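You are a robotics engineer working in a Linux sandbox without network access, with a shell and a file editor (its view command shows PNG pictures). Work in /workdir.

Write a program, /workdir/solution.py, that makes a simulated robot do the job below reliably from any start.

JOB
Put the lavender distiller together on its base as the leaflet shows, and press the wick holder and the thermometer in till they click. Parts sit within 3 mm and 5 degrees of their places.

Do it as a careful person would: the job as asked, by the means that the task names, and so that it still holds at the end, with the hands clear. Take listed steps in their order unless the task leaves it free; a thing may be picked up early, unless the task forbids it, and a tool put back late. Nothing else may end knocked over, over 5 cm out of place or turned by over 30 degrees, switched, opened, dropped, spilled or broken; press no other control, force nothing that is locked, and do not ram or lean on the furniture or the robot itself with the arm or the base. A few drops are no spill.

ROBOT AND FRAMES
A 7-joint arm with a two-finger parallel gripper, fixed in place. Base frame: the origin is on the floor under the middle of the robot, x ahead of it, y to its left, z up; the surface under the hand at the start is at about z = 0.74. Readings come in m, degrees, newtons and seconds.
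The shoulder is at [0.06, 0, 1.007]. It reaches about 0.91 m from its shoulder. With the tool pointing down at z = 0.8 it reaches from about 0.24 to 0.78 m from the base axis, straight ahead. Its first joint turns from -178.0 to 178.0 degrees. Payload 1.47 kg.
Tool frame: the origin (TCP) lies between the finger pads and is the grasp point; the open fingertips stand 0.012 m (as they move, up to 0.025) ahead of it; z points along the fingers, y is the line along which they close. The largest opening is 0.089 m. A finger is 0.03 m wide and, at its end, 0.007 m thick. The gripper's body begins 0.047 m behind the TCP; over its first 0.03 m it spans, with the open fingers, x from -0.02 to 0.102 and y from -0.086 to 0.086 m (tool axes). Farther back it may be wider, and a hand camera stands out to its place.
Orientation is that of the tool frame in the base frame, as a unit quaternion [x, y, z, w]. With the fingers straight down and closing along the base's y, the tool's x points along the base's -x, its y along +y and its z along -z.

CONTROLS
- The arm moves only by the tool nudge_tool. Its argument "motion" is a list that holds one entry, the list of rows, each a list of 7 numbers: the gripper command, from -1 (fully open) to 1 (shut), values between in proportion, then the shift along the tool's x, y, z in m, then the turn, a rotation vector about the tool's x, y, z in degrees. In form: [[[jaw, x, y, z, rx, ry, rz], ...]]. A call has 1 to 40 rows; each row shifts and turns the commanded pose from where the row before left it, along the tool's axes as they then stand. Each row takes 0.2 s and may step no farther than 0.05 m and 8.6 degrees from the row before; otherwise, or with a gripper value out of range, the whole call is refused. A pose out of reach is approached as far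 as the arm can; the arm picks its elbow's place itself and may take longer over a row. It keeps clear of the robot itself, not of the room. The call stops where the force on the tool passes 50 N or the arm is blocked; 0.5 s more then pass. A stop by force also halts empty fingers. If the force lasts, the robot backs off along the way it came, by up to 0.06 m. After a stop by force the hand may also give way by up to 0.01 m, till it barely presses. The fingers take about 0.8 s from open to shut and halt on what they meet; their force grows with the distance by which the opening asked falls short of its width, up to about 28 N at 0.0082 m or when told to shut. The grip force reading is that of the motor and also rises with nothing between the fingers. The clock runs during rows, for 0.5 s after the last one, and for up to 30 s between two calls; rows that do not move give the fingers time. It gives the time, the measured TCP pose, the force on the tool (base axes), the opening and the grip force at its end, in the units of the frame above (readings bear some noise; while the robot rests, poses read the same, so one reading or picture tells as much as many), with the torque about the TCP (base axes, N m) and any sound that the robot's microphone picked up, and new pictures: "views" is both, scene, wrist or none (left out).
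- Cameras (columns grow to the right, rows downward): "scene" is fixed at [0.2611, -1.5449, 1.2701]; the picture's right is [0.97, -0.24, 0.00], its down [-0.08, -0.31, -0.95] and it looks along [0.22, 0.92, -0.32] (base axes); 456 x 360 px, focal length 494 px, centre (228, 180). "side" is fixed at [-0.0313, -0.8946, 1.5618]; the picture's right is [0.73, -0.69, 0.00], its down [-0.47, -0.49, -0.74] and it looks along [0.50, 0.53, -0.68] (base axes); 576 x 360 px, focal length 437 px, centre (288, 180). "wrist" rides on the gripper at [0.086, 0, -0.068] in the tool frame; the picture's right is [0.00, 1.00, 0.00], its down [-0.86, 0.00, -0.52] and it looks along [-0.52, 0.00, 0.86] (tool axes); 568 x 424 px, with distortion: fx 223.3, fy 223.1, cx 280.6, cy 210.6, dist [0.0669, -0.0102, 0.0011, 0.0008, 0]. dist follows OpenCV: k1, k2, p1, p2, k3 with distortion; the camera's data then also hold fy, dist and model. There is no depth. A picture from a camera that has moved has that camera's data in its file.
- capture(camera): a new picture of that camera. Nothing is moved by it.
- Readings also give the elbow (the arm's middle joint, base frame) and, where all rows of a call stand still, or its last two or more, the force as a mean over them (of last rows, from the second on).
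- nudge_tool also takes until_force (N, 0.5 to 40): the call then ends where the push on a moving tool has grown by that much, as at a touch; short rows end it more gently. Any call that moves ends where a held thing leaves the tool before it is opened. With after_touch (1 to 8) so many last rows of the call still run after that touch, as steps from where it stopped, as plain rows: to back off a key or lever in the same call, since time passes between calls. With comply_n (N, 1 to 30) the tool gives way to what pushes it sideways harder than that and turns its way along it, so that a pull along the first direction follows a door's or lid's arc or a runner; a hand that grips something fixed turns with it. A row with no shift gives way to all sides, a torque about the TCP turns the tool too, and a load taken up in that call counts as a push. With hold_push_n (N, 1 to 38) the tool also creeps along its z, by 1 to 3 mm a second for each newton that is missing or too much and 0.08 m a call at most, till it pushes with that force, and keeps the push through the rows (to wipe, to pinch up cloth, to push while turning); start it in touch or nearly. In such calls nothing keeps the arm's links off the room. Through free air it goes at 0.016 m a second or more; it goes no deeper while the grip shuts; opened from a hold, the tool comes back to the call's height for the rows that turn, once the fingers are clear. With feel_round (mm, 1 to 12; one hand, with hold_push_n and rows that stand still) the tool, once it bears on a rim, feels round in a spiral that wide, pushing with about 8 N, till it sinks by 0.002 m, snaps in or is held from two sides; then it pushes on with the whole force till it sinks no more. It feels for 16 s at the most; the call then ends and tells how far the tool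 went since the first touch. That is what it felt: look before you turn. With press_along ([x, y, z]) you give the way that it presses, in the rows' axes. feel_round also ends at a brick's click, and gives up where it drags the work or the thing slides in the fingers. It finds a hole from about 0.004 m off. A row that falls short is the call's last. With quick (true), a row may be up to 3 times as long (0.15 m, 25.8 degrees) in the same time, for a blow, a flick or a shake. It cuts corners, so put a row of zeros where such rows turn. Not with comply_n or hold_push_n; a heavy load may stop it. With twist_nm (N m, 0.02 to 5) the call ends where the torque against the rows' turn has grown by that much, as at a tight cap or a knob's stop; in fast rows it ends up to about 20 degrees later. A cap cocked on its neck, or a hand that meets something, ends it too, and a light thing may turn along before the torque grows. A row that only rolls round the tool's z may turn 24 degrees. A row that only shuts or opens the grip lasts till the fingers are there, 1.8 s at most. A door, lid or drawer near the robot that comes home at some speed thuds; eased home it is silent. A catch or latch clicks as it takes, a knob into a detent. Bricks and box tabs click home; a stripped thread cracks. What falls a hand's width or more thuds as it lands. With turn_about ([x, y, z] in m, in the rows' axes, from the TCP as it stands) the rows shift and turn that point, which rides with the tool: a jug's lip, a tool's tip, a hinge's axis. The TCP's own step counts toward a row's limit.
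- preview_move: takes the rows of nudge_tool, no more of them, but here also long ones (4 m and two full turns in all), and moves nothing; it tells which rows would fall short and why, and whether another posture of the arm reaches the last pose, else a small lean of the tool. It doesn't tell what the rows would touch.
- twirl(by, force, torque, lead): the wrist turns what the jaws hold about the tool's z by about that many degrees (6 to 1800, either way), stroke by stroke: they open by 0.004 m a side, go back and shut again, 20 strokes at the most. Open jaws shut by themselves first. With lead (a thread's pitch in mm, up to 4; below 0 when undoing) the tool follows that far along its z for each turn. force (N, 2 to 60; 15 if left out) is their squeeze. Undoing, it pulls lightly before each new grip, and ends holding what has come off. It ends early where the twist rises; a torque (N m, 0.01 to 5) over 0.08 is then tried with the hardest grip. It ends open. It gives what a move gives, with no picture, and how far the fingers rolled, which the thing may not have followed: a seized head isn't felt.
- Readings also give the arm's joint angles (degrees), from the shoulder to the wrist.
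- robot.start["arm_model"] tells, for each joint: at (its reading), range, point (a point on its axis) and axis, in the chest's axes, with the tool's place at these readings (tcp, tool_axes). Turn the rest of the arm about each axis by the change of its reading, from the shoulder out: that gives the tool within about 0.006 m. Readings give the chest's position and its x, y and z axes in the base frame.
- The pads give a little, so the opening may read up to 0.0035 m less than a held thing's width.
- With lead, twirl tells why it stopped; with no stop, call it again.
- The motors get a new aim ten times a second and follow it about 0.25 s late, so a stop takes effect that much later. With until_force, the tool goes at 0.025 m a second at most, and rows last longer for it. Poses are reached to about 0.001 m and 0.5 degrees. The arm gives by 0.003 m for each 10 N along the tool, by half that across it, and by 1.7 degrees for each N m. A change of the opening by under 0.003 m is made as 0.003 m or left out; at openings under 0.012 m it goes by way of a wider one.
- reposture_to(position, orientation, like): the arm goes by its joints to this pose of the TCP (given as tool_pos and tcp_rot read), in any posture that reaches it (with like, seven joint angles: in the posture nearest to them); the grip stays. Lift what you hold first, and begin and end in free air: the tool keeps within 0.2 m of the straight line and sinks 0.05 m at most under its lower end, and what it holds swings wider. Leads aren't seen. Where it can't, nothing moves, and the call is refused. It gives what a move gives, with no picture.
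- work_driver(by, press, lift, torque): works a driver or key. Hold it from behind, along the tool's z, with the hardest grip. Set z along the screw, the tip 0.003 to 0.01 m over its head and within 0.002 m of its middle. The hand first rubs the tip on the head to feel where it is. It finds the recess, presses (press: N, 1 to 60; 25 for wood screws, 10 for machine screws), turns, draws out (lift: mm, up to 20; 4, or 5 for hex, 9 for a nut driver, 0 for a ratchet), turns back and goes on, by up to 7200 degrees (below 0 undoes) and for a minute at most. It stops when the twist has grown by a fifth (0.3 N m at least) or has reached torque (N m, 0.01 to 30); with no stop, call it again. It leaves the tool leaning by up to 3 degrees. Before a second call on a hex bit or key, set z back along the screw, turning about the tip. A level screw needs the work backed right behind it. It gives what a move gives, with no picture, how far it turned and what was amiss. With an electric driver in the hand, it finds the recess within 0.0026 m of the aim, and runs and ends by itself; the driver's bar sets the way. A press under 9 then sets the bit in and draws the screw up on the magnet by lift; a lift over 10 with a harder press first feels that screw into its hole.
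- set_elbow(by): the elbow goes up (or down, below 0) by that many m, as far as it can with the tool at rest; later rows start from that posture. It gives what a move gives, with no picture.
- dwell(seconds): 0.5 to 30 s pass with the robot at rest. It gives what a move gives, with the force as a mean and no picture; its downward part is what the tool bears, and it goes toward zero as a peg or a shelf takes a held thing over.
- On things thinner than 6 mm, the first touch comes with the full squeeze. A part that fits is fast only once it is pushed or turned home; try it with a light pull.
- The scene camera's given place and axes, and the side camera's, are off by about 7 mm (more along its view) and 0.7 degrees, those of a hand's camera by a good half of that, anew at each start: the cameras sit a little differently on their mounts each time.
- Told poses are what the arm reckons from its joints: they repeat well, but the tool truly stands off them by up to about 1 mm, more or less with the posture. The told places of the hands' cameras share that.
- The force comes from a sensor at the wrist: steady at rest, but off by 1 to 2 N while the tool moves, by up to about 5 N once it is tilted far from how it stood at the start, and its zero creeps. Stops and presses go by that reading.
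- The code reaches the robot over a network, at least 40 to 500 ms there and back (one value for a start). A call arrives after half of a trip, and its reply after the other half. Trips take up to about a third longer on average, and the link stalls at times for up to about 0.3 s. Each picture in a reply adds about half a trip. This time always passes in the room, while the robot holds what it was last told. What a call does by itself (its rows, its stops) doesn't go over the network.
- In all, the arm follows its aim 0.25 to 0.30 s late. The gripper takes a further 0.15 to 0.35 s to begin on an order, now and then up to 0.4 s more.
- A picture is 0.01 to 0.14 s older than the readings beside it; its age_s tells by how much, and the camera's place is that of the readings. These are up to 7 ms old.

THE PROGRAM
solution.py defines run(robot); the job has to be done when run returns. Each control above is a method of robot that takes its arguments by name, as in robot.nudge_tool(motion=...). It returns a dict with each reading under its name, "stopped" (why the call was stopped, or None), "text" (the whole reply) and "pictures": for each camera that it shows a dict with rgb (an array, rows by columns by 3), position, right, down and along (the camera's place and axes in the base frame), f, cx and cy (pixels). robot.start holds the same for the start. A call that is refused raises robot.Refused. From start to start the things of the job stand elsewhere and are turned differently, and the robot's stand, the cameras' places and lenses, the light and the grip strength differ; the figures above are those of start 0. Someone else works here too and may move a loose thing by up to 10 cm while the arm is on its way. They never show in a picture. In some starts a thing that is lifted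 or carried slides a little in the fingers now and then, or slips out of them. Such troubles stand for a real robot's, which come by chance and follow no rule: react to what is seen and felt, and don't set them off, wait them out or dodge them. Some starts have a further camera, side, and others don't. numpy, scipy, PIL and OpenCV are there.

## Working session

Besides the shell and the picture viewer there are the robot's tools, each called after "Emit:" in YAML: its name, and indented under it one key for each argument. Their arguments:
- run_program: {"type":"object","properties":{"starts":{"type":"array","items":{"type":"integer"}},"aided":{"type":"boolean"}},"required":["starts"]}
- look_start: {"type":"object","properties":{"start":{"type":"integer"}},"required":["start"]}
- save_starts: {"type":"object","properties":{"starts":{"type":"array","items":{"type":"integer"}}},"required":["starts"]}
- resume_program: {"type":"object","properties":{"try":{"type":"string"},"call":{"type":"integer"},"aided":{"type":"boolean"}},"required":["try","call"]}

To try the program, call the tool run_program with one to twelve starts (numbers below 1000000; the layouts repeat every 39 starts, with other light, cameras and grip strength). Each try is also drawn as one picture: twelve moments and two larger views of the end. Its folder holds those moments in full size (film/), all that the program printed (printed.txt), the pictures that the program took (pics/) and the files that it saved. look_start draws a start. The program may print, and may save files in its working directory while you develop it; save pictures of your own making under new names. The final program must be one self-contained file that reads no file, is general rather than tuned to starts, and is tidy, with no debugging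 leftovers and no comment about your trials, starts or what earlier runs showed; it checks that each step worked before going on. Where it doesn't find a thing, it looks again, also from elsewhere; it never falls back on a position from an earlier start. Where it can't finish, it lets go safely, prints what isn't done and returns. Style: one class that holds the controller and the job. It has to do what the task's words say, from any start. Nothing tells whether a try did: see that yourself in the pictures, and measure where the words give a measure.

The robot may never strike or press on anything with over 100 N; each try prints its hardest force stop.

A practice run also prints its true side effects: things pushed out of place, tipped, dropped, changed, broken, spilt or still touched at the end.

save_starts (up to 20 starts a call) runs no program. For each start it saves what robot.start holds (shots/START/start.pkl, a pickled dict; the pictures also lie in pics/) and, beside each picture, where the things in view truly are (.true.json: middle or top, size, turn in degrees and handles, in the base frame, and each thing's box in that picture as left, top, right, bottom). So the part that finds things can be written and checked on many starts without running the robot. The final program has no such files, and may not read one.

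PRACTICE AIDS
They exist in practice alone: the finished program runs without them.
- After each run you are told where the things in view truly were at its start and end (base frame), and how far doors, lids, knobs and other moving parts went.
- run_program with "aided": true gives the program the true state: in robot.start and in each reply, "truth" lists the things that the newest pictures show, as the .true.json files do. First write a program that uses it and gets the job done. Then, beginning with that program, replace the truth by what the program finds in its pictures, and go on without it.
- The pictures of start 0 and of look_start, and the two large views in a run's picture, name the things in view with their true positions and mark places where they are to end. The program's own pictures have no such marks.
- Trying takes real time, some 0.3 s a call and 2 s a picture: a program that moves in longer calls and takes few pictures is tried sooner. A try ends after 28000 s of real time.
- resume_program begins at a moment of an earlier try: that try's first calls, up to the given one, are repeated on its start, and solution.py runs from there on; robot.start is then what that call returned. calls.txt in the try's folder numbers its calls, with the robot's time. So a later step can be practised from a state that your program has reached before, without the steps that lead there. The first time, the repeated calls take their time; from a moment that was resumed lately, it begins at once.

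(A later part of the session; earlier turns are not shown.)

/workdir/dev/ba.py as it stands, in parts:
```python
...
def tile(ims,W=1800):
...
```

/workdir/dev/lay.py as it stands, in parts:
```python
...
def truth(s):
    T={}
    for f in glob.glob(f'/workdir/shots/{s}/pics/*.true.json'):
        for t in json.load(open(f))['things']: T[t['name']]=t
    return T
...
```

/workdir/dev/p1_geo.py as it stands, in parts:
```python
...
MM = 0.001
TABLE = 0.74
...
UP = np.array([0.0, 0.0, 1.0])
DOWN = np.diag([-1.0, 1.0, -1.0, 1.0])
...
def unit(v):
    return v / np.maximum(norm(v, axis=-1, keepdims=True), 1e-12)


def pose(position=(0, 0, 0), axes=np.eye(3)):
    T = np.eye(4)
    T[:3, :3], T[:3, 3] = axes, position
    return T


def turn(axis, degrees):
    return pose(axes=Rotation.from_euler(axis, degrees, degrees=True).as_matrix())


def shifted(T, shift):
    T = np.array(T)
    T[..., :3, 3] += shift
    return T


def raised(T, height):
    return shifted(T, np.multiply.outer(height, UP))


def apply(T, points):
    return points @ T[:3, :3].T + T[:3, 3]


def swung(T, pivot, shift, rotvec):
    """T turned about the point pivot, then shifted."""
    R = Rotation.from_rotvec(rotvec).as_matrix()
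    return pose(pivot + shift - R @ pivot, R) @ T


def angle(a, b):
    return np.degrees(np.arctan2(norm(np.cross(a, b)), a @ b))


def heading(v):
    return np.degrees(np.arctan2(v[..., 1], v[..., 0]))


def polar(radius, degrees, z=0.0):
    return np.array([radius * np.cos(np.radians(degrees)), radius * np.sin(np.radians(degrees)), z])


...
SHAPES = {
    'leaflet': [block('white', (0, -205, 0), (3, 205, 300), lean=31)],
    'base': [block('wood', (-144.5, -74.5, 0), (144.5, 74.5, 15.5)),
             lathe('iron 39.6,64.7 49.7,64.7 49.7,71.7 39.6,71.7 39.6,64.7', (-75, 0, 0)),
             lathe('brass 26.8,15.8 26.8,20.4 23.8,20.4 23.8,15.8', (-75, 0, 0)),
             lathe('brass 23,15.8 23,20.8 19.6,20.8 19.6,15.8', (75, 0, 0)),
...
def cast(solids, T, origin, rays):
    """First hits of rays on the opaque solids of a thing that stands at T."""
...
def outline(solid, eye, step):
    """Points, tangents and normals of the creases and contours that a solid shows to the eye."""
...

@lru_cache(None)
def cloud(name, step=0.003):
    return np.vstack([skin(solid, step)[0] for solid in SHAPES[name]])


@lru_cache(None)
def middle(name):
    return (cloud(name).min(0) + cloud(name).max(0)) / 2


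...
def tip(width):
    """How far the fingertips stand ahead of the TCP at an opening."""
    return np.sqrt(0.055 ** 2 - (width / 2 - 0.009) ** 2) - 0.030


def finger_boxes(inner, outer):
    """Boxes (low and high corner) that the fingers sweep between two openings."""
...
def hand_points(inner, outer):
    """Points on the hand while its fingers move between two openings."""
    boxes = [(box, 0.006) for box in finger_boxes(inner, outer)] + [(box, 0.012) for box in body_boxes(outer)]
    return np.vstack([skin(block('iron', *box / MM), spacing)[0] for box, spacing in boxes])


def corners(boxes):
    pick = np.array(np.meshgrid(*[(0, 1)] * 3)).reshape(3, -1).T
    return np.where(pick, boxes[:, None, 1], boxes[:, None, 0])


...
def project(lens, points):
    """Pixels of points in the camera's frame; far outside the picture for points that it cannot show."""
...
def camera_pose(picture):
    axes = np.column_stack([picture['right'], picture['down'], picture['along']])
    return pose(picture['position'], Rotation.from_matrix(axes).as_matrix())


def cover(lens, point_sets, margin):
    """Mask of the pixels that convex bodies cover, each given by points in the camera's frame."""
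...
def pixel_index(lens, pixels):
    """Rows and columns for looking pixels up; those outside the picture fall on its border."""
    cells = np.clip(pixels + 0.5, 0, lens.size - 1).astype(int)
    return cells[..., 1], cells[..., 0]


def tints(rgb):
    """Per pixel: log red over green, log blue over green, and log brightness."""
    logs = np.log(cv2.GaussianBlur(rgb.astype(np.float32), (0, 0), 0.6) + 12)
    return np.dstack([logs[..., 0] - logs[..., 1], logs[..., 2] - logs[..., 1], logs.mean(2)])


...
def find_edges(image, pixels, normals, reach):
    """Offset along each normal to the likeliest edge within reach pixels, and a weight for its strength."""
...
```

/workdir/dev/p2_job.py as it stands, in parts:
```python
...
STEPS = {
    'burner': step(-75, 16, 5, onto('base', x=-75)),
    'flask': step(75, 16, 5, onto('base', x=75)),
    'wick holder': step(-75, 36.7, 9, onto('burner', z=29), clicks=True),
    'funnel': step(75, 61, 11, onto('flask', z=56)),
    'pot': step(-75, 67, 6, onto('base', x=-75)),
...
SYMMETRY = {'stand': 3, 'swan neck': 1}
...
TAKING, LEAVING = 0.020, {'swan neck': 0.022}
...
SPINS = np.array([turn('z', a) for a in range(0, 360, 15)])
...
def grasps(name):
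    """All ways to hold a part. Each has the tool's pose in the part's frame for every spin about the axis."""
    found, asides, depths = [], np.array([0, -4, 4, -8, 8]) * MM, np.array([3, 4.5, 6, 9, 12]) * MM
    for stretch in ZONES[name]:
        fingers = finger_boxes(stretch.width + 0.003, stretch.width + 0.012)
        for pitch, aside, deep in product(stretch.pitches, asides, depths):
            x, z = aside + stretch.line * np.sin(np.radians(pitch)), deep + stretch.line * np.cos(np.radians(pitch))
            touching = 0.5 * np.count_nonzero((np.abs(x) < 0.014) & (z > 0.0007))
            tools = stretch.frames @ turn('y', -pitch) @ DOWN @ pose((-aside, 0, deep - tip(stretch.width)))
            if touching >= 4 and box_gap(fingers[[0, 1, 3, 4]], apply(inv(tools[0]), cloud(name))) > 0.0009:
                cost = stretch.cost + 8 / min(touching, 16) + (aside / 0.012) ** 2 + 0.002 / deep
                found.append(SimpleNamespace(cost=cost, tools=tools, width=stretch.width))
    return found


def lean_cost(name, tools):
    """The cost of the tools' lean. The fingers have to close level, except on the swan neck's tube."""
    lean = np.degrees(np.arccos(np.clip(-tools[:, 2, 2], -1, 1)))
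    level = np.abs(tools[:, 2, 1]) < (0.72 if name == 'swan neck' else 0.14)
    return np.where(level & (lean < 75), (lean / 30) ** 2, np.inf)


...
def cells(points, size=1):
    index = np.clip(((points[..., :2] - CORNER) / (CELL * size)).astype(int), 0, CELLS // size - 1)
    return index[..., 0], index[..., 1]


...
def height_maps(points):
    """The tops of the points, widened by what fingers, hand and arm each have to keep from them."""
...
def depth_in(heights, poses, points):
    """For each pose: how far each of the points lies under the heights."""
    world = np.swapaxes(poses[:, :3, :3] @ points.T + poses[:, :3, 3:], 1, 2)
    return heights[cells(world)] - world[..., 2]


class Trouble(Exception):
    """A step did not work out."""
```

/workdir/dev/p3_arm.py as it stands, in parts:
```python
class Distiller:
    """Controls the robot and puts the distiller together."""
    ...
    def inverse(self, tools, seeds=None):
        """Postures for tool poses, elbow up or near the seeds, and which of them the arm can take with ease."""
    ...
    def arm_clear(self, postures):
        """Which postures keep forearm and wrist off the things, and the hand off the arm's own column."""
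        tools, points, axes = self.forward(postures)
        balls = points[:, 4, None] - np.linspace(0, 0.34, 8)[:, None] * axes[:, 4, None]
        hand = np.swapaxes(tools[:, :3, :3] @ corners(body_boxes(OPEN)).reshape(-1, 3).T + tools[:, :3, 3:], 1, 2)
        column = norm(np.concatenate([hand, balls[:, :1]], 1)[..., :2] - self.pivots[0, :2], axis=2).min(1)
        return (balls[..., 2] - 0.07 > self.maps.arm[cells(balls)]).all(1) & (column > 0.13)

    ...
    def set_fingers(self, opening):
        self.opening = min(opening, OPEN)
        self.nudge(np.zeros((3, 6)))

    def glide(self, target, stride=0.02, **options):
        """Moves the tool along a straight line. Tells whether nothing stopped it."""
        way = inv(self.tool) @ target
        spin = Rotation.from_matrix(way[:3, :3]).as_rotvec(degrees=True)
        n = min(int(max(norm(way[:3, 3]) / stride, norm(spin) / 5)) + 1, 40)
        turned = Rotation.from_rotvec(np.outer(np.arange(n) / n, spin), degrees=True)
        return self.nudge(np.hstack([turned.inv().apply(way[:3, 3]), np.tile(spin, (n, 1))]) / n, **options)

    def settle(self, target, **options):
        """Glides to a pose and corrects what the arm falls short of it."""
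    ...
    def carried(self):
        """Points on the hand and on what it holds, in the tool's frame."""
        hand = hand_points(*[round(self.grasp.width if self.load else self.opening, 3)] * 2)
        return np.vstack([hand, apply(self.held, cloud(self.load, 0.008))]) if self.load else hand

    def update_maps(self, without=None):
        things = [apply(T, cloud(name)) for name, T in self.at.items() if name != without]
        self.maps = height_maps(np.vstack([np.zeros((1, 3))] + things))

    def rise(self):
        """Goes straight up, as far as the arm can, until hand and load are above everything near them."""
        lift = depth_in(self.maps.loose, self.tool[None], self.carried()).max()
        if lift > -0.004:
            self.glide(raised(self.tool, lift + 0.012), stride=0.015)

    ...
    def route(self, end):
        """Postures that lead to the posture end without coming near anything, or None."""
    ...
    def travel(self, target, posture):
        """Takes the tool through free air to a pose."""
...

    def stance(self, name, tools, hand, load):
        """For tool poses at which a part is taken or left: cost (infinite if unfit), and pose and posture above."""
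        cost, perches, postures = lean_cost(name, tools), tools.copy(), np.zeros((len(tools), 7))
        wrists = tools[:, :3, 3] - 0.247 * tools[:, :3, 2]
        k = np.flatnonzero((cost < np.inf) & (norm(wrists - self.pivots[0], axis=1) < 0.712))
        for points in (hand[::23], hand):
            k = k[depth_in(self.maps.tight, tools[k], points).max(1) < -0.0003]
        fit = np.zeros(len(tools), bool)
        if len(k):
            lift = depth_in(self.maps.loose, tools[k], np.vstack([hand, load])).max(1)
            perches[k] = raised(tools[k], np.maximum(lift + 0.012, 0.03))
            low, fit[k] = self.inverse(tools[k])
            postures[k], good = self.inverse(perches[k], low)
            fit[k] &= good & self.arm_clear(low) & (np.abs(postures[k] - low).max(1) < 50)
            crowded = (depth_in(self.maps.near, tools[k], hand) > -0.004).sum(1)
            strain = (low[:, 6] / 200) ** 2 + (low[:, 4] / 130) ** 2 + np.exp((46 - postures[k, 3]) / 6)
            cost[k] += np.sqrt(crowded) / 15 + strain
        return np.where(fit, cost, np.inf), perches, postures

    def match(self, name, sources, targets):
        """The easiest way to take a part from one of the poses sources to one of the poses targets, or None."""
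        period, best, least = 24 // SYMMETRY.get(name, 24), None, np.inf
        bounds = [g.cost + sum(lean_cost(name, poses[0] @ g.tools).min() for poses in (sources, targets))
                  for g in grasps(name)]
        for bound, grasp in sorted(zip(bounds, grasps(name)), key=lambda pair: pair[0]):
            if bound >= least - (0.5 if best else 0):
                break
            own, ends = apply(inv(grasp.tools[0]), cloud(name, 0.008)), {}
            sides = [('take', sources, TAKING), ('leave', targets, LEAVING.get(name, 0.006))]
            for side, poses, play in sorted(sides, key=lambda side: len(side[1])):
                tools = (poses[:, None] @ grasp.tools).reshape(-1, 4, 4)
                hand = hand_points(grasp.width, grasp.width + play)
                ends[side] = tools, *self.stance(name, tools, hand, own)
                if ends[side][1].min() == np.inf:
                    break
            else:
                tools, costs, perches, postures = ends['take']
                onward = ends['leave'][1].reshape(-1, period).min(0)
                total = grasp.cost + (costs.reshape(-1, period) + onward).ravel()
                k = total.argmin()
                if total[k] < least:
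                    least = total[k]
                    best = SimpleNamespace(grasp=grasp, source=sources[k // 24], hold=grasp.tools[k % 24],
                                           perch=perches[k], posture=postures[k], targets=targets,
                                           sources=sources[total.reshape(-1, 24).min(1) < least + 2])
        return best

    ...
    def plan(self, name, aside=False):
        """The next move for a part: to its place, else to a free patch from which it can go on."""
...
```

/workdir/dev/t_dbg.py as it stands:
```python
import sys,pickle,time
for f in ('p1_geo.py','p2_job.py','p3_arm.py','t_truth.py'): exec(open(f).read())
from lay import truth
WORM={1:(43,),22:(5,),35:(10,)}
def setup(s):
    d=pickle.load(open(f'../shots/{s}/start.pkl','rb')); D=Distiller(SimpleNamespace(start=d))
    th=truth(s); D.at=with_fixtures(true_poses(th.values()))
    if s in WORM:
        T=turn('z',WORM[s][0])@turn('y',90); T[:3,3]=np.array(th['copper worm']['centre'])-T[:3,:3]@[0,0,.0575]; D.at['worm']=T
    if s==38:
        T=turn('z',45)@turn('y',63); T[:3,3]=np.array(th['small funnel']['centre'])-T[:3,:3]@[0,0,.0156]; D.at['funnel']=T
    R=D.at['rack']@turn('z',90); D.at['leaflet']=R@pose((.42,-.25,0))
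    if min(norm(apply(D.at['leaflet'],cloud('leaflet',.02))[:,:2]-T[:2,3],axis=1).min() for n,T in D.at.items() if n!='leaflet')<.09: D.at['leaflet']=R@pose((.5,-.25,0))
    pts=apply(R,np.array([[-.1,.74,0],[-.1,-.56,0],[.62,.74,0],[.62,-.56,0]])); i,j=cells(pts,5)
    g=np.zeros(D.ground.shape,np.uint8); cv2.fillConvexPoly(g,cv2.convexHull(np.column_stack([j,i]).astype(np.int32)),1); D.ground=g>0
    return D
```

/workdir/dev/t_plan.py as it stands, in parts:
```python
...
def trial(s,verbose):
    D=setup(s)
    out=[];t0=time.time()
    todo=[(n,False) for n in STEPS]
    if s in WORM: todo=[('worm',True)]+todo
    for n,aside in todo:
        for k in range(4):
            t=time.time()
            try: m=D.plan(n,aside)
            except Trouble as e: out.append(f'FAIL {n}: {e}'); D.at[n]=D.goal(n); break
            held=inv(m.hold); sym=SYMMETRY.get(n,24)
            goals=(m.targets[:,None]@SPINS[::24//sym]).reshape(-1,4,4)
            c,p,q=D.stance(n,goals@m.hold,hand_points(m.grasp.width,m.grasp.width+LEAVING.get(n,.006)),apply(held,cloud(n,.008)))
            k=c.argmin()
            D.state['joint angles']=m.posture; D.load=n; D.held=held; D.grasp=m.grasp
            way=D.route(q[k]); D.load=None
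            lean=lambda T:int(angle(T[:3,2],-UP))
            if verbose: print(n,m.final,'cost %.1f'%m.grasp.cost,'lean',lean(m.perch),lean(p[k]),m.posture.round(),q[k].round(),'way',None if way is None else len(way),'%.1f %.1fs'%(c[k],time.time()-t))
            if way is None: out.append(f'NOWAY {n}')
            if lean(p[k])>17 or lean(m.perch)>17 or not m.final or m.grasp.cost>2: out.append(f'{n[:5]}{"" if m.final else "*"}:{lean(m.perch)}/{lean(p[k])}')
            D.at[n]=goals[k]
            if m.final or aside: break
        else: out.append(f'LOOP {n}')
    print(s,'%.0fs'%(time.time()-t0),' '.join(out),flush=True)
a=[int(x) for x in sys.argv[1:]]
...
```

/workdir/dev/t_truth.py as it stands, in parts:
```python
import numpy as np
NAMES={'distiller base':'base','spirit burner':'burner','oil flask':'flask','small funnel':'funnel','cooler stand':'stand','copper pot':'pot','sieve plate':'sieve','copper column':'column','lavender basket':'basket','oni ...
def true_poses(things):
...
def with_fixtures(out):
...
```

```bash
cd /workdir/dev; python3 - <<'E'
s=open('p2_job.py').read()
s=s.replace("np.array([0, -4, 4, -8, 8]) * MM, np.array([3, 4.5, 6, 9, 12]) * MM","np.array([0, -4, 4, -7, 7, -10, 10]) * MM, np.array([2, 2.7, 4, 6, 9, 12]) * MM")
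s=s.replace('''    level = np.abs(tools[:, 2, 1]) < (0.72 if name == 'swan neck' else 0.14)
    return np.where(level & (lean < 75), (lean / 30) ** 2, np.inf)''','''    level = np.abs(tools[:, 2, 1]) < (0.72 if name == 'swan neck' else 0.14)
    lowest = (tools[:, 2, :3] @ [[-0.015, 0.015], [0, 0], [tip(width)] * 2]).min(1) + tools[:, 2, 3]
    return np.where(level & (lean < 75) & (lowest > TABLE), (lean / 30) ** 2, np.inf)''').replace("def lean_cost(name, tools)","def lean_cost(name, tools, width)")
open('p2_job.py','w').write(s)
s=open('p3_arm.py').read()
s=s.replace("def stance(self, name, tools, hand, load):","def stance(self, name, tools, width, play, load):")
s=s.replace("cost, perches, postures = lean_cost(name, tools), tools.copy(), np.zeros((len(tools), 7))","hand = hand_points(width, width + play)\n        cost, perches, postures = lean_cost(name, tools, width), tools.copy(), np.zeros((len(tools), 7))")
s=s.replace("lean_cost(name, poses[0] @ g.tools)","lean_cost(name, poses[0] @ g.tools, g.width)")
s=s.replace("                hand = hand_points(grasp.width, grasp.width + play)\n","").replace("self.stance(name, tools, hand, own)","self.stance(name, tools, grasp.width, play, own)")
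open('p3_arm.py','w').write(s)
s=open('t_plan.py').read()
s=s.replace("hand_points(m.grasp.width,m.grasp.width+LEAVING.get(n,.006))","m.grasp.width,LEAVING.get(n,.006)")
open('t_plan.py','w').write(s)
E
cat > p4_see.py <<'E'

    # ------------------------------------------------------------ seeing

    def look(self):
        """Takes a picture with the hand's camera."""
        self.call('capture', camera='wrist')
        picture, width = self.state['pictures']['wrist'], self.state['gripper_width']
        told = camera_pose(picture)
        fingers = apply(inv(told @ self.eye) @ self.tool, corners(finger_boxes(width, width)))
        usable = ~cover(self.lens, fingers, 3)
        usable[:3] = usable[-3:] = usable[:, :3] = usable[:, -3:] = False
        return SimpleNamespace(told=told, tool=self.tool, usable=usable, tint=tints(picture['rgb']),
                               image=cv2.GaussianBlur(np.sqrt(picture['rgb'].astype(np.float32) + 4), (0, 0), 0.6),
                               load={self.load: self.tool @ self.held} if self.load else {})

    def in_front(self, name, view, rays):
        """How far along the rays of a view the first known thing other than the named one is met."""
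        origin, first = (view.told @ self.eye)[:3, 3], np.full(len(rays), np.inf)
        for other, T in {**self.at, **view.load}.items():
            if other != name:
                near = norm(np.cross(unit(rays), apply(T, middle(other)) - origin), axis=1) < extent(other)
                if near.any():
                    first[near] = np.minimum(first[near], cast(SHAPES[other], T, origin, rays[near])[0])
        return first

    def visible_outline(self, name, T, view):
        """Points and tangents, in a thing's frame, of the edges that a view should show of it."""
        camera, pieces = view.told @ self.eye, []
        spacing = 2.5 * norm(apply(T, middle(name)) - camera[:3, 3]) / self.lens.f[0]
        for solid in SHAPES[name]:
            if solid.crisp:
                points, tangents, normals = outline(solid, apply(inv(T @ solid.frame), camera[:3, 3]), spacing)
                R = solid.frame[:3, :3]
                pieces.append((apply(solid.frame, points), tangents @ R.T, normals @ R.T))
        points, tangents, normals = [np.vstack(column) for column in zip(*pieces)]
        rays = apply(T, points + 0.0004 * normals) - camera[:3, 3]
        seen = np.flatnonzero(view.usable[pixel_index(self.lens, project(self.lens, rays @ camera[:3, :3]))])
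        first = np.minimum(cast(SHAPES[name], T, camera[:3, 3], rays[seen])[0], self.in_front(name, view, rays[seen]))
        return points[seen[first > 0.999]], tangents[seen[first > 0.999]]

    def fit(self, name, start, views, spread, frame=None, reaches=(6, 4, 3, 2, 2), calibrate=False):
        """Fits a thing's outline to the edges in some views. Gives its pose and the share of the outline found.

        spread tells how far it may be off, in mm and degrees, along and about the axes of frame.
        """
        frame = pose(apply(start, middle(name))) if frame is None else frame
        pivot, axes, eye = frame[:3, 3], frame[:3, :3], self.eye
        spread = np.r_[spread, np.repeat([4, 0.6] if calibrate else [1e-4, 1e-4], 3)]
        spread = np.r_[spread * np.tile(np.repeat([MM, np.pi / 180], 3), 2), [0.0003] * 3 * len(views)]
        x, T = np.zeros(len(spread)), start
        for round_, reach in enumerate(reaches):
            if round_ % 2 == 0:
                outlines = [self.visible_outline(name, T, view) for view in views]
            normal, pull, found = np.diag(spread ** -2), -x / spread ** 2, []
            for k, (view, (points, tangents)) in enumerate(zip(views, outlines)):
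                if len(points) < 5:
                    continue
                camera = shifted(view.told @ self.eye, x[12 + 3 * k:15 + 3 * k])
                world, R = apply(T, points), camera[:3, :3]
                local = apply(inv(camera), world)
                pixels = project(self.lens, local)
                slopes = (project(self.lens, local[:, None] + 1e-5 * np.eye(3)) - pixels[:, None]) / 1e-5
                across = unit(np.einsum('ni,nij->nj', tangents @ T[:3, :3].T @ R, slopes))[:, ::-1] * [1, -1]
                offset, weight = find_edges(view.image, pixels, across, reach)
                slope = np.einsum('nij,nj->ni', slopes, across)
                J = np.zeros((len(points), len(x)))
                J[:, :12] = np.hstack([slope @ R.T @ axes, np.cross(world - pivot, slope @ R.T) @ axes,
                                       -slope, -np.cross(local, slope)])
                J[:, 12 + 3 * k:15 + 3 * k] = -slope @ R.T
                found.append(weight * np.exp(-offset ** 2 / 1.5))
                weight = weight / (1 + (offset / (0.3 * reach)) ** 2)
                normal, pull = normal + J.T @ (J * weight[:, None]), pull + J.T @ (weight * offset)
            x += np.linalg.solve(normal, pull)
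            T = swung(start, pivot, axes @ x[:3], axes @ x[3:6])
            if calibrate:
                self.eye = eye @ swung(np.eye(4), np.zeros(3), x[6:9], x[9:12])
        return T, np.concatenate(found).mean() if found else 0.0

    def vantage(self, point, distance, bearing, lean):
        """A tool pose and posture from which the camera looks at a point, or None."""
        tool = turn('z', heading(point - self.pivots[0]) + bearing) @ turn('y', -lean) @ DOWN
        camera = tool @ self.mount
        tool[:3, 3] = point - distance * unit(camera[:3, 2] - 0.15 * camera[:3, 1]) - camera[:3, 3]
        tool = raised(tool, max(depth_in(self.maps.loose, tool[None], self.carried()).max() + 0.012, 0))
        postures, good = self.inverse(tool[None])
        return (tool, postures[0]) if good[0] and self.arm_clear(postures)[0] else None

    def views_of(self, point, choices, count):
        """Up to count views of a point, from those of the choices of distance, bearing and lean that work out."""
        views = []
        for choice in choices:
            place = self.vantage(point, *choice) if len(views) < count else None
            if place and self.route(place[1]) is not None:
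                self.travel(*place)
                views.append(self.look())
        return views

    def calibrate(self, survey):
        """Finds how the camera truly sits on the hand, from views of the base from several sides."""
        self.update_maps()
        point, spread = apply(self.at['base'], middle('base')), (6, 6, 1, 0.05, 0.05, 3)
        self.at['base'] = self.fit('base', self.at['base'], survey, spread, calibrate=True)[0]
        views = []
        for bearings in ((-110, -80, -50), (0, -20, 20), (110, 80, 50), (155, -155, 130, -130)):
            views += self.views_of(point, product((0.24, 0.3), bearings, (10, -10, 25, -25, 40, -40)), 1)
        views += self.views_of(point, product((0.22, 0.28), (0, 30, -30), (45, 35)), 1)
        self.eye, first = np.eye(4), self.eye
        self.at['base'] = self.fit('base', self.at['base'], survey + views, spread,
                                   reaches=(8, 8, 6, 5, 4, 3, 2, 2), calibrate=True)[0]

    def refine(self, name, views, loose):
        """Corrects where a thing stands, which may be off by about loose mm. Tells whether it is there."""
        T = self.at[name]
        lying, turns = T[2, 2] < 0.9, name in ('base', 'stand', 'swan neck', 'worm')
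        frame = pose(apply(T, middle(name))) @ turn('z', heading(T[:3, 2]) if lying else 0)
        rocks = 20 if lying and name == 'worm' else 0.01
        spread = (loose, loose, 0.5, rocks, 2 if lying else 0.3, 4 * loose if lying or turns else 0.01)
        if not lying:
            spread = (loose, loose, 0.5, 0.3, 0.3, spread[5])
        reaches = (7, 5, 3, 2, 2) if loose > 1.5 else (3, 2, 2)
        starts = [T @ spin for spin in SPINS[::3]] if name == 'worm' and loose > 1.5 else [T]
        T, quality = max((self.fit(name, start, views, spread, frame, reaches) for start in starts), key=lambda f: f[1])
        self.note('refine', name, self.at[name], T, quality)
        if quality > 0.25:
            self.at[name] = T
        return quality > 0.25

    def check_load(self, view):
        """Measures how the load sits between the fingers."""
        start = view.tool @ self.held
        spin = 1.5 if self.load in SYMMETRY else 0.3
        T, quality = self.fit(self.load, start, [view], (1.5, 0.2, 1.0, 0.3, 2, spin), view.tool, (6, 4, 3, 2, 2))
        self.note('load', self.load, self.held, inv(view.tool) @ T, quality)
        self.held, view.load = inv(view.tool) @ T, {self.load: T}

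    def note(self, *a):
        pass
E
cat > p6_do.py <<'E'

    # ------------------------------------------------------------ taking and leaving parts

    def pick(self, name, move):
        """Takes a part and lifts it clear. Tells whether it stood where the plan had it."""
        self.rise()
        self.set_fingers(move.grasp.width + TAKING)
        self.update_maps()
        self.travel(move.perch, move.posture)
        views = [self.look()]
        if not self.refine(name, views, 3):
            self.lose(name, self.at[name][:3, 3])
            return False
        hold = min(move.grasp.tools, key=lambda T: norm((self.at[name] @ T - move.source @ move.hold)[:3, :3]))
        if norm((self.at[name] @ hold - move.source @ move.hold)[:3, 3]) > 0.005:
            return False
        over = apply(self.at[name], cloud(name))[:, 2].max() + 0.008 - apply(self.at[name] @ hold, self.carried())[:, 2].min()
        if not self.glide(raised(self.at[name] @ hold, over), until_force=6):
            raise Trouble(f'the hand met something on its way to the {name}')
        views.append(self.look())
        if not self.refine(name, views, 1):
            self.lose(name, self.at[name][:3, 3])
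            return False
        target = self.at[name] @ hold
        self.settle(raised(target, over))
        self.glide(raised(target, 0.004), stride=0.004, until_force=4)
        if norm((self.tool - target)[:3, 3]) > 0.006:
            raise Trouble(f'the fingers came down on the {name}')
        self.settle(target, stride=0.001, until_force=3)
        self.set_fingers(0)
        self.note('width', name, self.state['gripper_width'], move.grasp.width)
        if not -0.0045 < self.state['gripper_width'] - move.grasp.width < 0.002:
            self.set_fingers(move.grasp.width + TAKING)
            raise Trouble(f'the fingers missed the {name}')
        error = inv(self.tool) @ self.at.pop(name) @ hold
        self.load, self.grasp = name, move.grasp
        self.held = pose(error[:3, 3] * [1, 0, 1]) @ turn('y', np.degrees(error[0, 2])) @ inv(hold)
        self.update_maps()
        self.glide(raised(self.tool, 0.02), stride=0.004)
        self.rise()
        self.check_load(self.look())
        return True

    def berth(self, targets):
        """The easiest of the poses targets, or of their like, to take the load to, and the pose and posture above it."""
        name = self.load
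        goals = (targets[:, None] @ SPINS[::24 // SYMMETRY.get(name, 24)]).reshape(-1, 4, 4)
        costs, perches, postures = self.stance(name, goals @ inv(self.held), self.grasp.width, LEAVING.get(name, 0.006),
                                               apply(self.held, cloud(name, 0.008)))
        k = (costs + np.abs(postures - self.posture).max(1) / 400).argmin()
        return (goals[k], perches[k], postures[k]) if costs[k] < np.inf else None

    def lower(self, target, entry):
        """Lowers the tool to a pose, softly for the last stretch entry. Gives the height at which it was stopped."""
        self.settle(raised(self.tool * [1, 1, 1, 0] + target * [0, 0, 0, 0], 0)) if False else None
        over = raised(target, self.tool[2, 3] - target[2, 3])
        self.settle(over, until_force=6)
        if over[2, 3] > target[2, 3] + entry + 0.008:
            if not self.glide(raised(target, entry + 0.005), until_force=5):
                return self.tool[2, 3] - target[2, 3]
        self.settle(raised(target, entry + 0.004), until_force=5)
        return self.sink(target)

    def sink(self, target):
        """Goes down to a little under a pose until something bears the load. Gives the height over the pose."""
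        self.glide(raised(target, -0.003), stride=0.0012, until_force=3.5)
        self.note('sink', self.load, (self.tool - target)[:3, 3], self.state['ft_force'], self.state['moment'])
        return self.tool[2, 3] - target[2, 3]

    def insert(self, name, goal):
        """Lowers the load into its place, feeling round for the opening where it catches."""
        target, step = goal @ inv(self.held), STEPS[name]
        slack = 0.005 if step.clicks else 0.0025
        height = self.lower(target, step.entry)
        for offset in FEELING:
            if height < slack:
                break
            self.glide(raised(self.tool, 0.002))
            self.settle(shifted(target, offset + UP * (height + 0.002)), until_force=4)
            height = self.sink(shifted(target, offset))
        if height >= slack:
            raise Trouble(f'the {name} does not go in')
        if step.clicks:
            self.press(name, target)

    def press(self, name, target):
        for force in (10, 18, 26, 35):
            self.glide(raised(self.tool, -0.02), stride=0.001, until_force=force)
            self.note('press', name, force, (self.tool - target)[:3, 3], self.state['text'])
            if 'click' in self.state['text']:
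                return

    def release(self):
        """Opens the fingers and draws the hand away upward."""
        name, self.load = self.load, None
        self.at[name] = self.tool @ self.held
        over = apply(self.at[name], cloud(name))[:, 2].max() + 0.01 - apply(self.tool, self.carried())[:, 2].min()
        self.set_fingers(self.grasp.width + LEAVING.get(name, 0.006))
        self.glide(raised(self.tool, over), stride=0.005)
        self.update_maps()

    def place(self, name, move):
        berth = self.berth(move.targets)
        if berth is None:
            raise Trouble(f'the {name} cannot be brought to its place as it is held')
        goal, perch, posture = berth
        self.travel(perch, posture)
        view = self.look()
        self.check_load(view)
        if move.final:
            for on in dict.fromkeys(['base'] + [guide[0] for guide in STEPS[name].guides]):
                self.refine(on, [view], 0.6)
            goal = self.goal(name) @ inv(move.targets[0]) @ goal
            self.insert(name, goal)
        else:
            self.lower(goal @ inv(self.held), 0.002)
        self.release()
        self.at[name] = shifted(goal, (self.at[name] - goal)[:3, 3] * [1, 1, 0])
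        views = [self.look()]
        self.rise()
        self.refine(name, views, 1.5)
        self.note('placed', name)
        if move.final:
            self.done.append(name)

    def mount_part(self, name, aside=False):
        for _ in range(6):
            try:
                if name not in self.at:
                    self.find(name)
                move = self.plan(name, aside)
                self.note('plan', name, move)
                if self.pick(name, move):
                    self.place(name, move)
                    if move.final or aside:
                        return True
            except Trouble as trouble:
                print(trouble)
                if self.load:
                    return False
        return False

    def run(self):
        self.calibrate(self.survey())
        for name in STEPS:
            if not self.mount_part(name):
                print('not done', name)
                return


def run(robot):
    Distiller(robot).run()
E
python3 - <<'E'
s=open('p6_do.py').read()
s=s.replace("        self.settle(raised(self.tool * [1, 1, 1, 0] + target * [0, 0, 0, 0], 0)) if False else None\n","")
open('p6_do.py','w').write(s)
s=open('p2_job.py').read()
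s=s.replace("SPINS = ","FEELING = [polar(r * MM, 360 * k / n + 10 * r) for r, n in ((0, 1), (1.2, 6), (2.4, 9), (3.8, 12)) for k in range(n)]\nSPINS = ",1)
open('p2_job.py','w').write(s)
s=open('p1_geo.py').read()
s=s.replace('''@lru_cache(None)
def rests''','''@lru_cache(None)
def extent(name):
    return norm(cloud(name) - middle(name), axis=1).max()


@lru_cache(None)
def rests''')
open('p1_geo.py','w').write(s)
E
cat > dbg.py <<'E'


# ======================= development wrapper =======================
import pickle, time, os, traceback
np.set_printoptions(precision=1, suppress=True, linewidth=200)
class Tap:
    def __init__(s, robot):
        s.r = robot; s.start = robot.start; s.Refused = robot.Refused; s.n = 0; s.log = []; s.truth = {}; s.pics = 0
        s.see(robot.start)
    def see(s, r):
        for t in r.get('truth') or []: s.truth[t['name']] = t
    def __getattr__(s, name):
        def f(**kw):
            t = time.time()
            try: r = getattr(s.r, name)(**kw)
            except s.Refused as e:
                s.log.append((name, kw, str(e))); raise
            s.n += 1; s.see(r); s.pics += name == 'capture'
            s.log.append((name, kw, r))
            with open('trace.txt', 'a') as o:
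                o.write('%d %s t=%.1f real=%.1f p=%s w=%s F=%s q=%s %s %s\n' % (s.n, name, r.get('time', 0), time.time() - t, r.get('tool_pos'), r.get('gripper_width'), r.get('ft_force'), r.get('joint angles'), kw.get('until_force', ''), r.get('stopped') or ''))
            return r
        return f
def diff(A, B):
    return (B - A)[:3, 3] * 1e3, Rotation.from_matrix(B[:3, :3] @ A[:3, :3].T).as_rotvec(degrees=True)
class Dev(Distiller):
    def note(s, what, name, *a):
        tr = true_poses(s.robot.truth.values()).get(name); out = [s.robot.n, what, name]
        if what == 'refine':
            out += ['moved', *diff(a[0], a[1]), 'q %.2f' % a[2]]
            if tr is not None: out += ['vs truth', (apply(a[1], middle(name)) - apply(tr, middle(name))) * 1e3]
        elif what == 'load':
            out += ['moved', *diff(a[0], a[1]), 'q %.2f' % a[2]]
            if tr is not None: out += ['vs truth', (apply(s.tool @ a[1], middle(name)) - apply(tr, middle(name))) * 1e3 @ s.tool[:3, :3], 'tilt %.1f/%.1f' % (angle((s.tool @ a[1])[:3, 2], UP), angle(tr[:3, 2], UP))]
        elif what == 'width': out += ['%.1f of %.1f' % (a[0] * 1e3, a[1] * 1e3)]
        elif what == 'sink': out += [a[0] * 1e3, a[1], a[2]]
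        elif what == 'press': out += [a[0], a[1] * 1e3, [l for l in a[2].split('\n') if 'sound' in l or 'click' in l or 'stop' in l]]
        elif what == 'placed':
            if tr is not None: out += ['true', (inv(s.at['base']) @ tr)[:3, 3] * 1e3, 'tilt', angle(tr[:3, 2], UP).round(), 'seen', (inv(s.at['base']) @ s.at[name])[:3, 3] * 1e3]
        elif what == 'plan':
            m = a[0]; out += [m.final, 'cost %.1f lean %d' % (m.grasp.cost, angle(m.perch[:3, 2], -UP)), m.posture.round()]
        else: out += list(a)
        with open('notes.txt', 'a') as o: print(*out, file=o)
    def call(s, control, **kw):
        return Distiller.call(s, control, **kw)
def run(robot):
    tap = Tap(robot); D = Dev(tap); t = time.time()
    try: D.run()
    except Exception: traceback.print_exc()
    print('calls', tap.n, 'pics', tap.pics, 'real %.0f' % (time.time() - t), 'cpu %.0f' % time.process_time(), 'sim', D.state['time'], 'eye', *diff(np.eye(4), D.eye))
    pickle.dump((robot.start, tap.log), open('log.pkl', 'wb'))
E
cat > p5_truth.py <<'E'

    def survey(self):
        self.maps = height_maps(np.zeros((1, 3)))
        self.at = with_fixtures(true_poses(self.robot.truth.values()))
        R = self.at['rack'] @ turn('z', 90)
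        self.at['leaflet'] = R @ pose((.45, -.25, 0))
        i, j = cells(apply(R, np.array([[-.08, .7, 0], [-.08, -.5, 0], [.55, .7, 0], [.55, -.5, 0]])), 5)
        g = np.zeros(self.ground.shape, np.uint8)
        cv2.fillConvexPoly(g, cv2.convexHull(np.column_stack([j, i]).astype(np.int32)), 1)
        self.ground = g > 0
        self.update_maps()
        return self.views_of(self.at['base'][:3, 3], [(0.42, 0, 15), (0.42, 30, 25), (0.42, -30, 25)], 2)

    def lose(self, name, near):
        self.at.pop(name, None)
        print('lost', name)

    def find(self, name):
        self.look()
        self.at[name] = true_poses(self.robot.truth.values())[name]
E
cat > build.sh <<'E'
#!/bin/bash
# build.sh [truth|dbg|final]
cd /workdir/dev
case $1 in
 truth) cat p1_geo.py p2_job.py p3_arm.py p4_see.py p5_truth.py p6_do.py t_truth.py dbg.py > ../solution.py;;
 dbg) cat p1_geo.py p2_job.py p3_arm.py p4_see.py p5_find.py p6_do.py t_truth.py dbg.py > ../solution.py;;
 *) cat p1_geo.py p2_job.py p3_arm.py p4_see.py p5_find.py p6_do.py | grep -v '^ *self\.note(' > ../solution.py;;
esac
python3 -m py_compile ../solution.py && wc -l ../solution.py
E
chmod +x build.sh; ./build.sh truth
export OMP_NUM_THREADS=1 OPENBLAS_NUM_THREADS=1; (python3 t_plan.py 1 2 7 13 19 38 26 > /tmp/o1 2>&1 &  python3 t_plan.py 22 24 32 35 12 36 0 > /tmp/o2 2>&1; wait); sort -n /tmp/o1 /tmp/o2
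```

```text
1149 ../solution.py
0 2s wick *:17/72 lid:24/24
1 7s worm*:0/0 wick *:0/0 wick *:17/72 stand:31/32 sieve:24/23 worm:41/48
2 3s wick *:0/0 wick *:17/72
7 10s flask:24/24 wick *:0/0 wick *:65/24 funne:24/24 stand:31/32 bucke:39/40 worm:31/32 lid:32/32 swan :20/20 therm:32/31
12 6s flask:32/31 wick *:17/72 stand:32/32 bucke:40/39 worm:23/23 lid:23/24 helme:24/24 therm:24/23
13 2s wick *:17/17 wick :73/15 lid:31/31
19 6s FAIL wick holder: the wick holder cannot be taken where it is stand:32/31 bucke:40/40 worm:24/24 lid:24/24 therm:24/24
22 5s worm*:0/0 wick *:17/72 worm:34/56
24 2s FAIL wick holder: the wick holder cannot be taken where it is pot:24/24 lid:24/24
26 9s burne:16/16 wick *:17/72 wick :15/16 pot:24/24 sieve:24/23 colum:24/23 baske:31/31 helme:23/23 swan :21/21
32 3s wick *:14/0 wick *:65/23 stand:31/31 lid:23/23
35 3s worm*:17/17 wick *:17/72 stand:32/31 worm:34/56
36 5s wick *:65/23 stand:32/32 bucke:40/40 worm:24/24
38 3s wick *:17/72 funne:6/56 helme:24/24
```

Emit:
run_program:
  starts: [0]
  aided: true

```text
start 0: the program ran to its end; ended at 805 s after 606 calls; force stops 0; side effects: none; picture: runs/011_start0/film.png
truly, at the start (base frame, m): distiller base middle [0.602, -0.109, 0.776], turned -17.0 degrees; spirit burner middle [0.337, 0.248, 0.754], turned -68.0 degrees; oil flask middle [0.331, -0.34, 0.768], turned -69.0 degrees; small funnel middle [0.327, 0.143, 0.755], turned -128.0 degrees; cooler stand middle [0.624, -0.362, 0.791], turned 16.0 degrees; copper pot middle [0.644, 0.1, 0.782], turned -69.0 degrees; sieve plate middle [0.424, 0.272, 0.75], turned -175.0 degrees; copper column middle [0.433, 0.061, 0.776], turned -59.0 degrees; lavender basket middle [0.333, 0.022, 0.768], turned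 11.0 degrees; onion helmet middle [0.501, 0.168, 0.775], turned 94.0 degrees; cooling bucket middle [0.546, -0.495, 0.779], turned 172.0 degrees; copper worm middle [0.285, -0.116, 0.797], turned 123.0 degrees; bucket lid middle [0.505, -0.664, 0.751], turned -134.0 degrees; swan neck middle [0.345, -0.515, 0.8], turned -90.0 degrees; wick holder middle [0.471, -0.332, 0.749], turned 73.0 degrees; thermometer middle [0.38, -0.24, 0.776], turned -90.0 degrees
truly, at the end (base frame, m): distiller base middle [0.602, -0.109, 0.776], turned -17.0 degrees; spirit burner middle [0.53, -0.086, 0.77], turned -122.0 degrees; oil flask middle [0.673, -0.13, 0.784], turned -31.0 degrees; small funnel middle [0.673, -0.13, 0.815], turned -153.0 degrees; cooler stand middle [0.674, -0.13, 0.807], turned -16.0 degrees; copper pot middle [0.53, -0.086, 0.848], turned -92.0 degrees; sieve plate middle [0.531, -0.086, 0.889], turned -167.0 degrees; copper column middle [0.531, -0.087, 0.918], turned -92.0 degrees; lavender basket middle [0.531, -0.088, 0.934], turned -47.0 degrees; onion helmet middle [0.531, -0.087, 0.98], turned 58.0 degrees; cooling bucket middle [0.673, -0.13, 0.891], turned 178.0 degrees; copper worm middle [0.674, -0.131, 0.896], turned 135.0 degrees; bucket lid middle [0.674, -0.131, 0.935], turned -91.0 degrees; swan neck middle [0.603, -0.109, 0.994], turned -17.0 degrees; wick holder middle [0.53, -0.086, 0.789], turned 95.0 degrees; thermometer middle [0.627, -0.116, 1.046], turned -76.0 degrees
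calls 606 pics 87 real 643 cpu 12 sim 804.9 eye [2.2 1.6 0.5] [-0.   0.3 -0.5]
```

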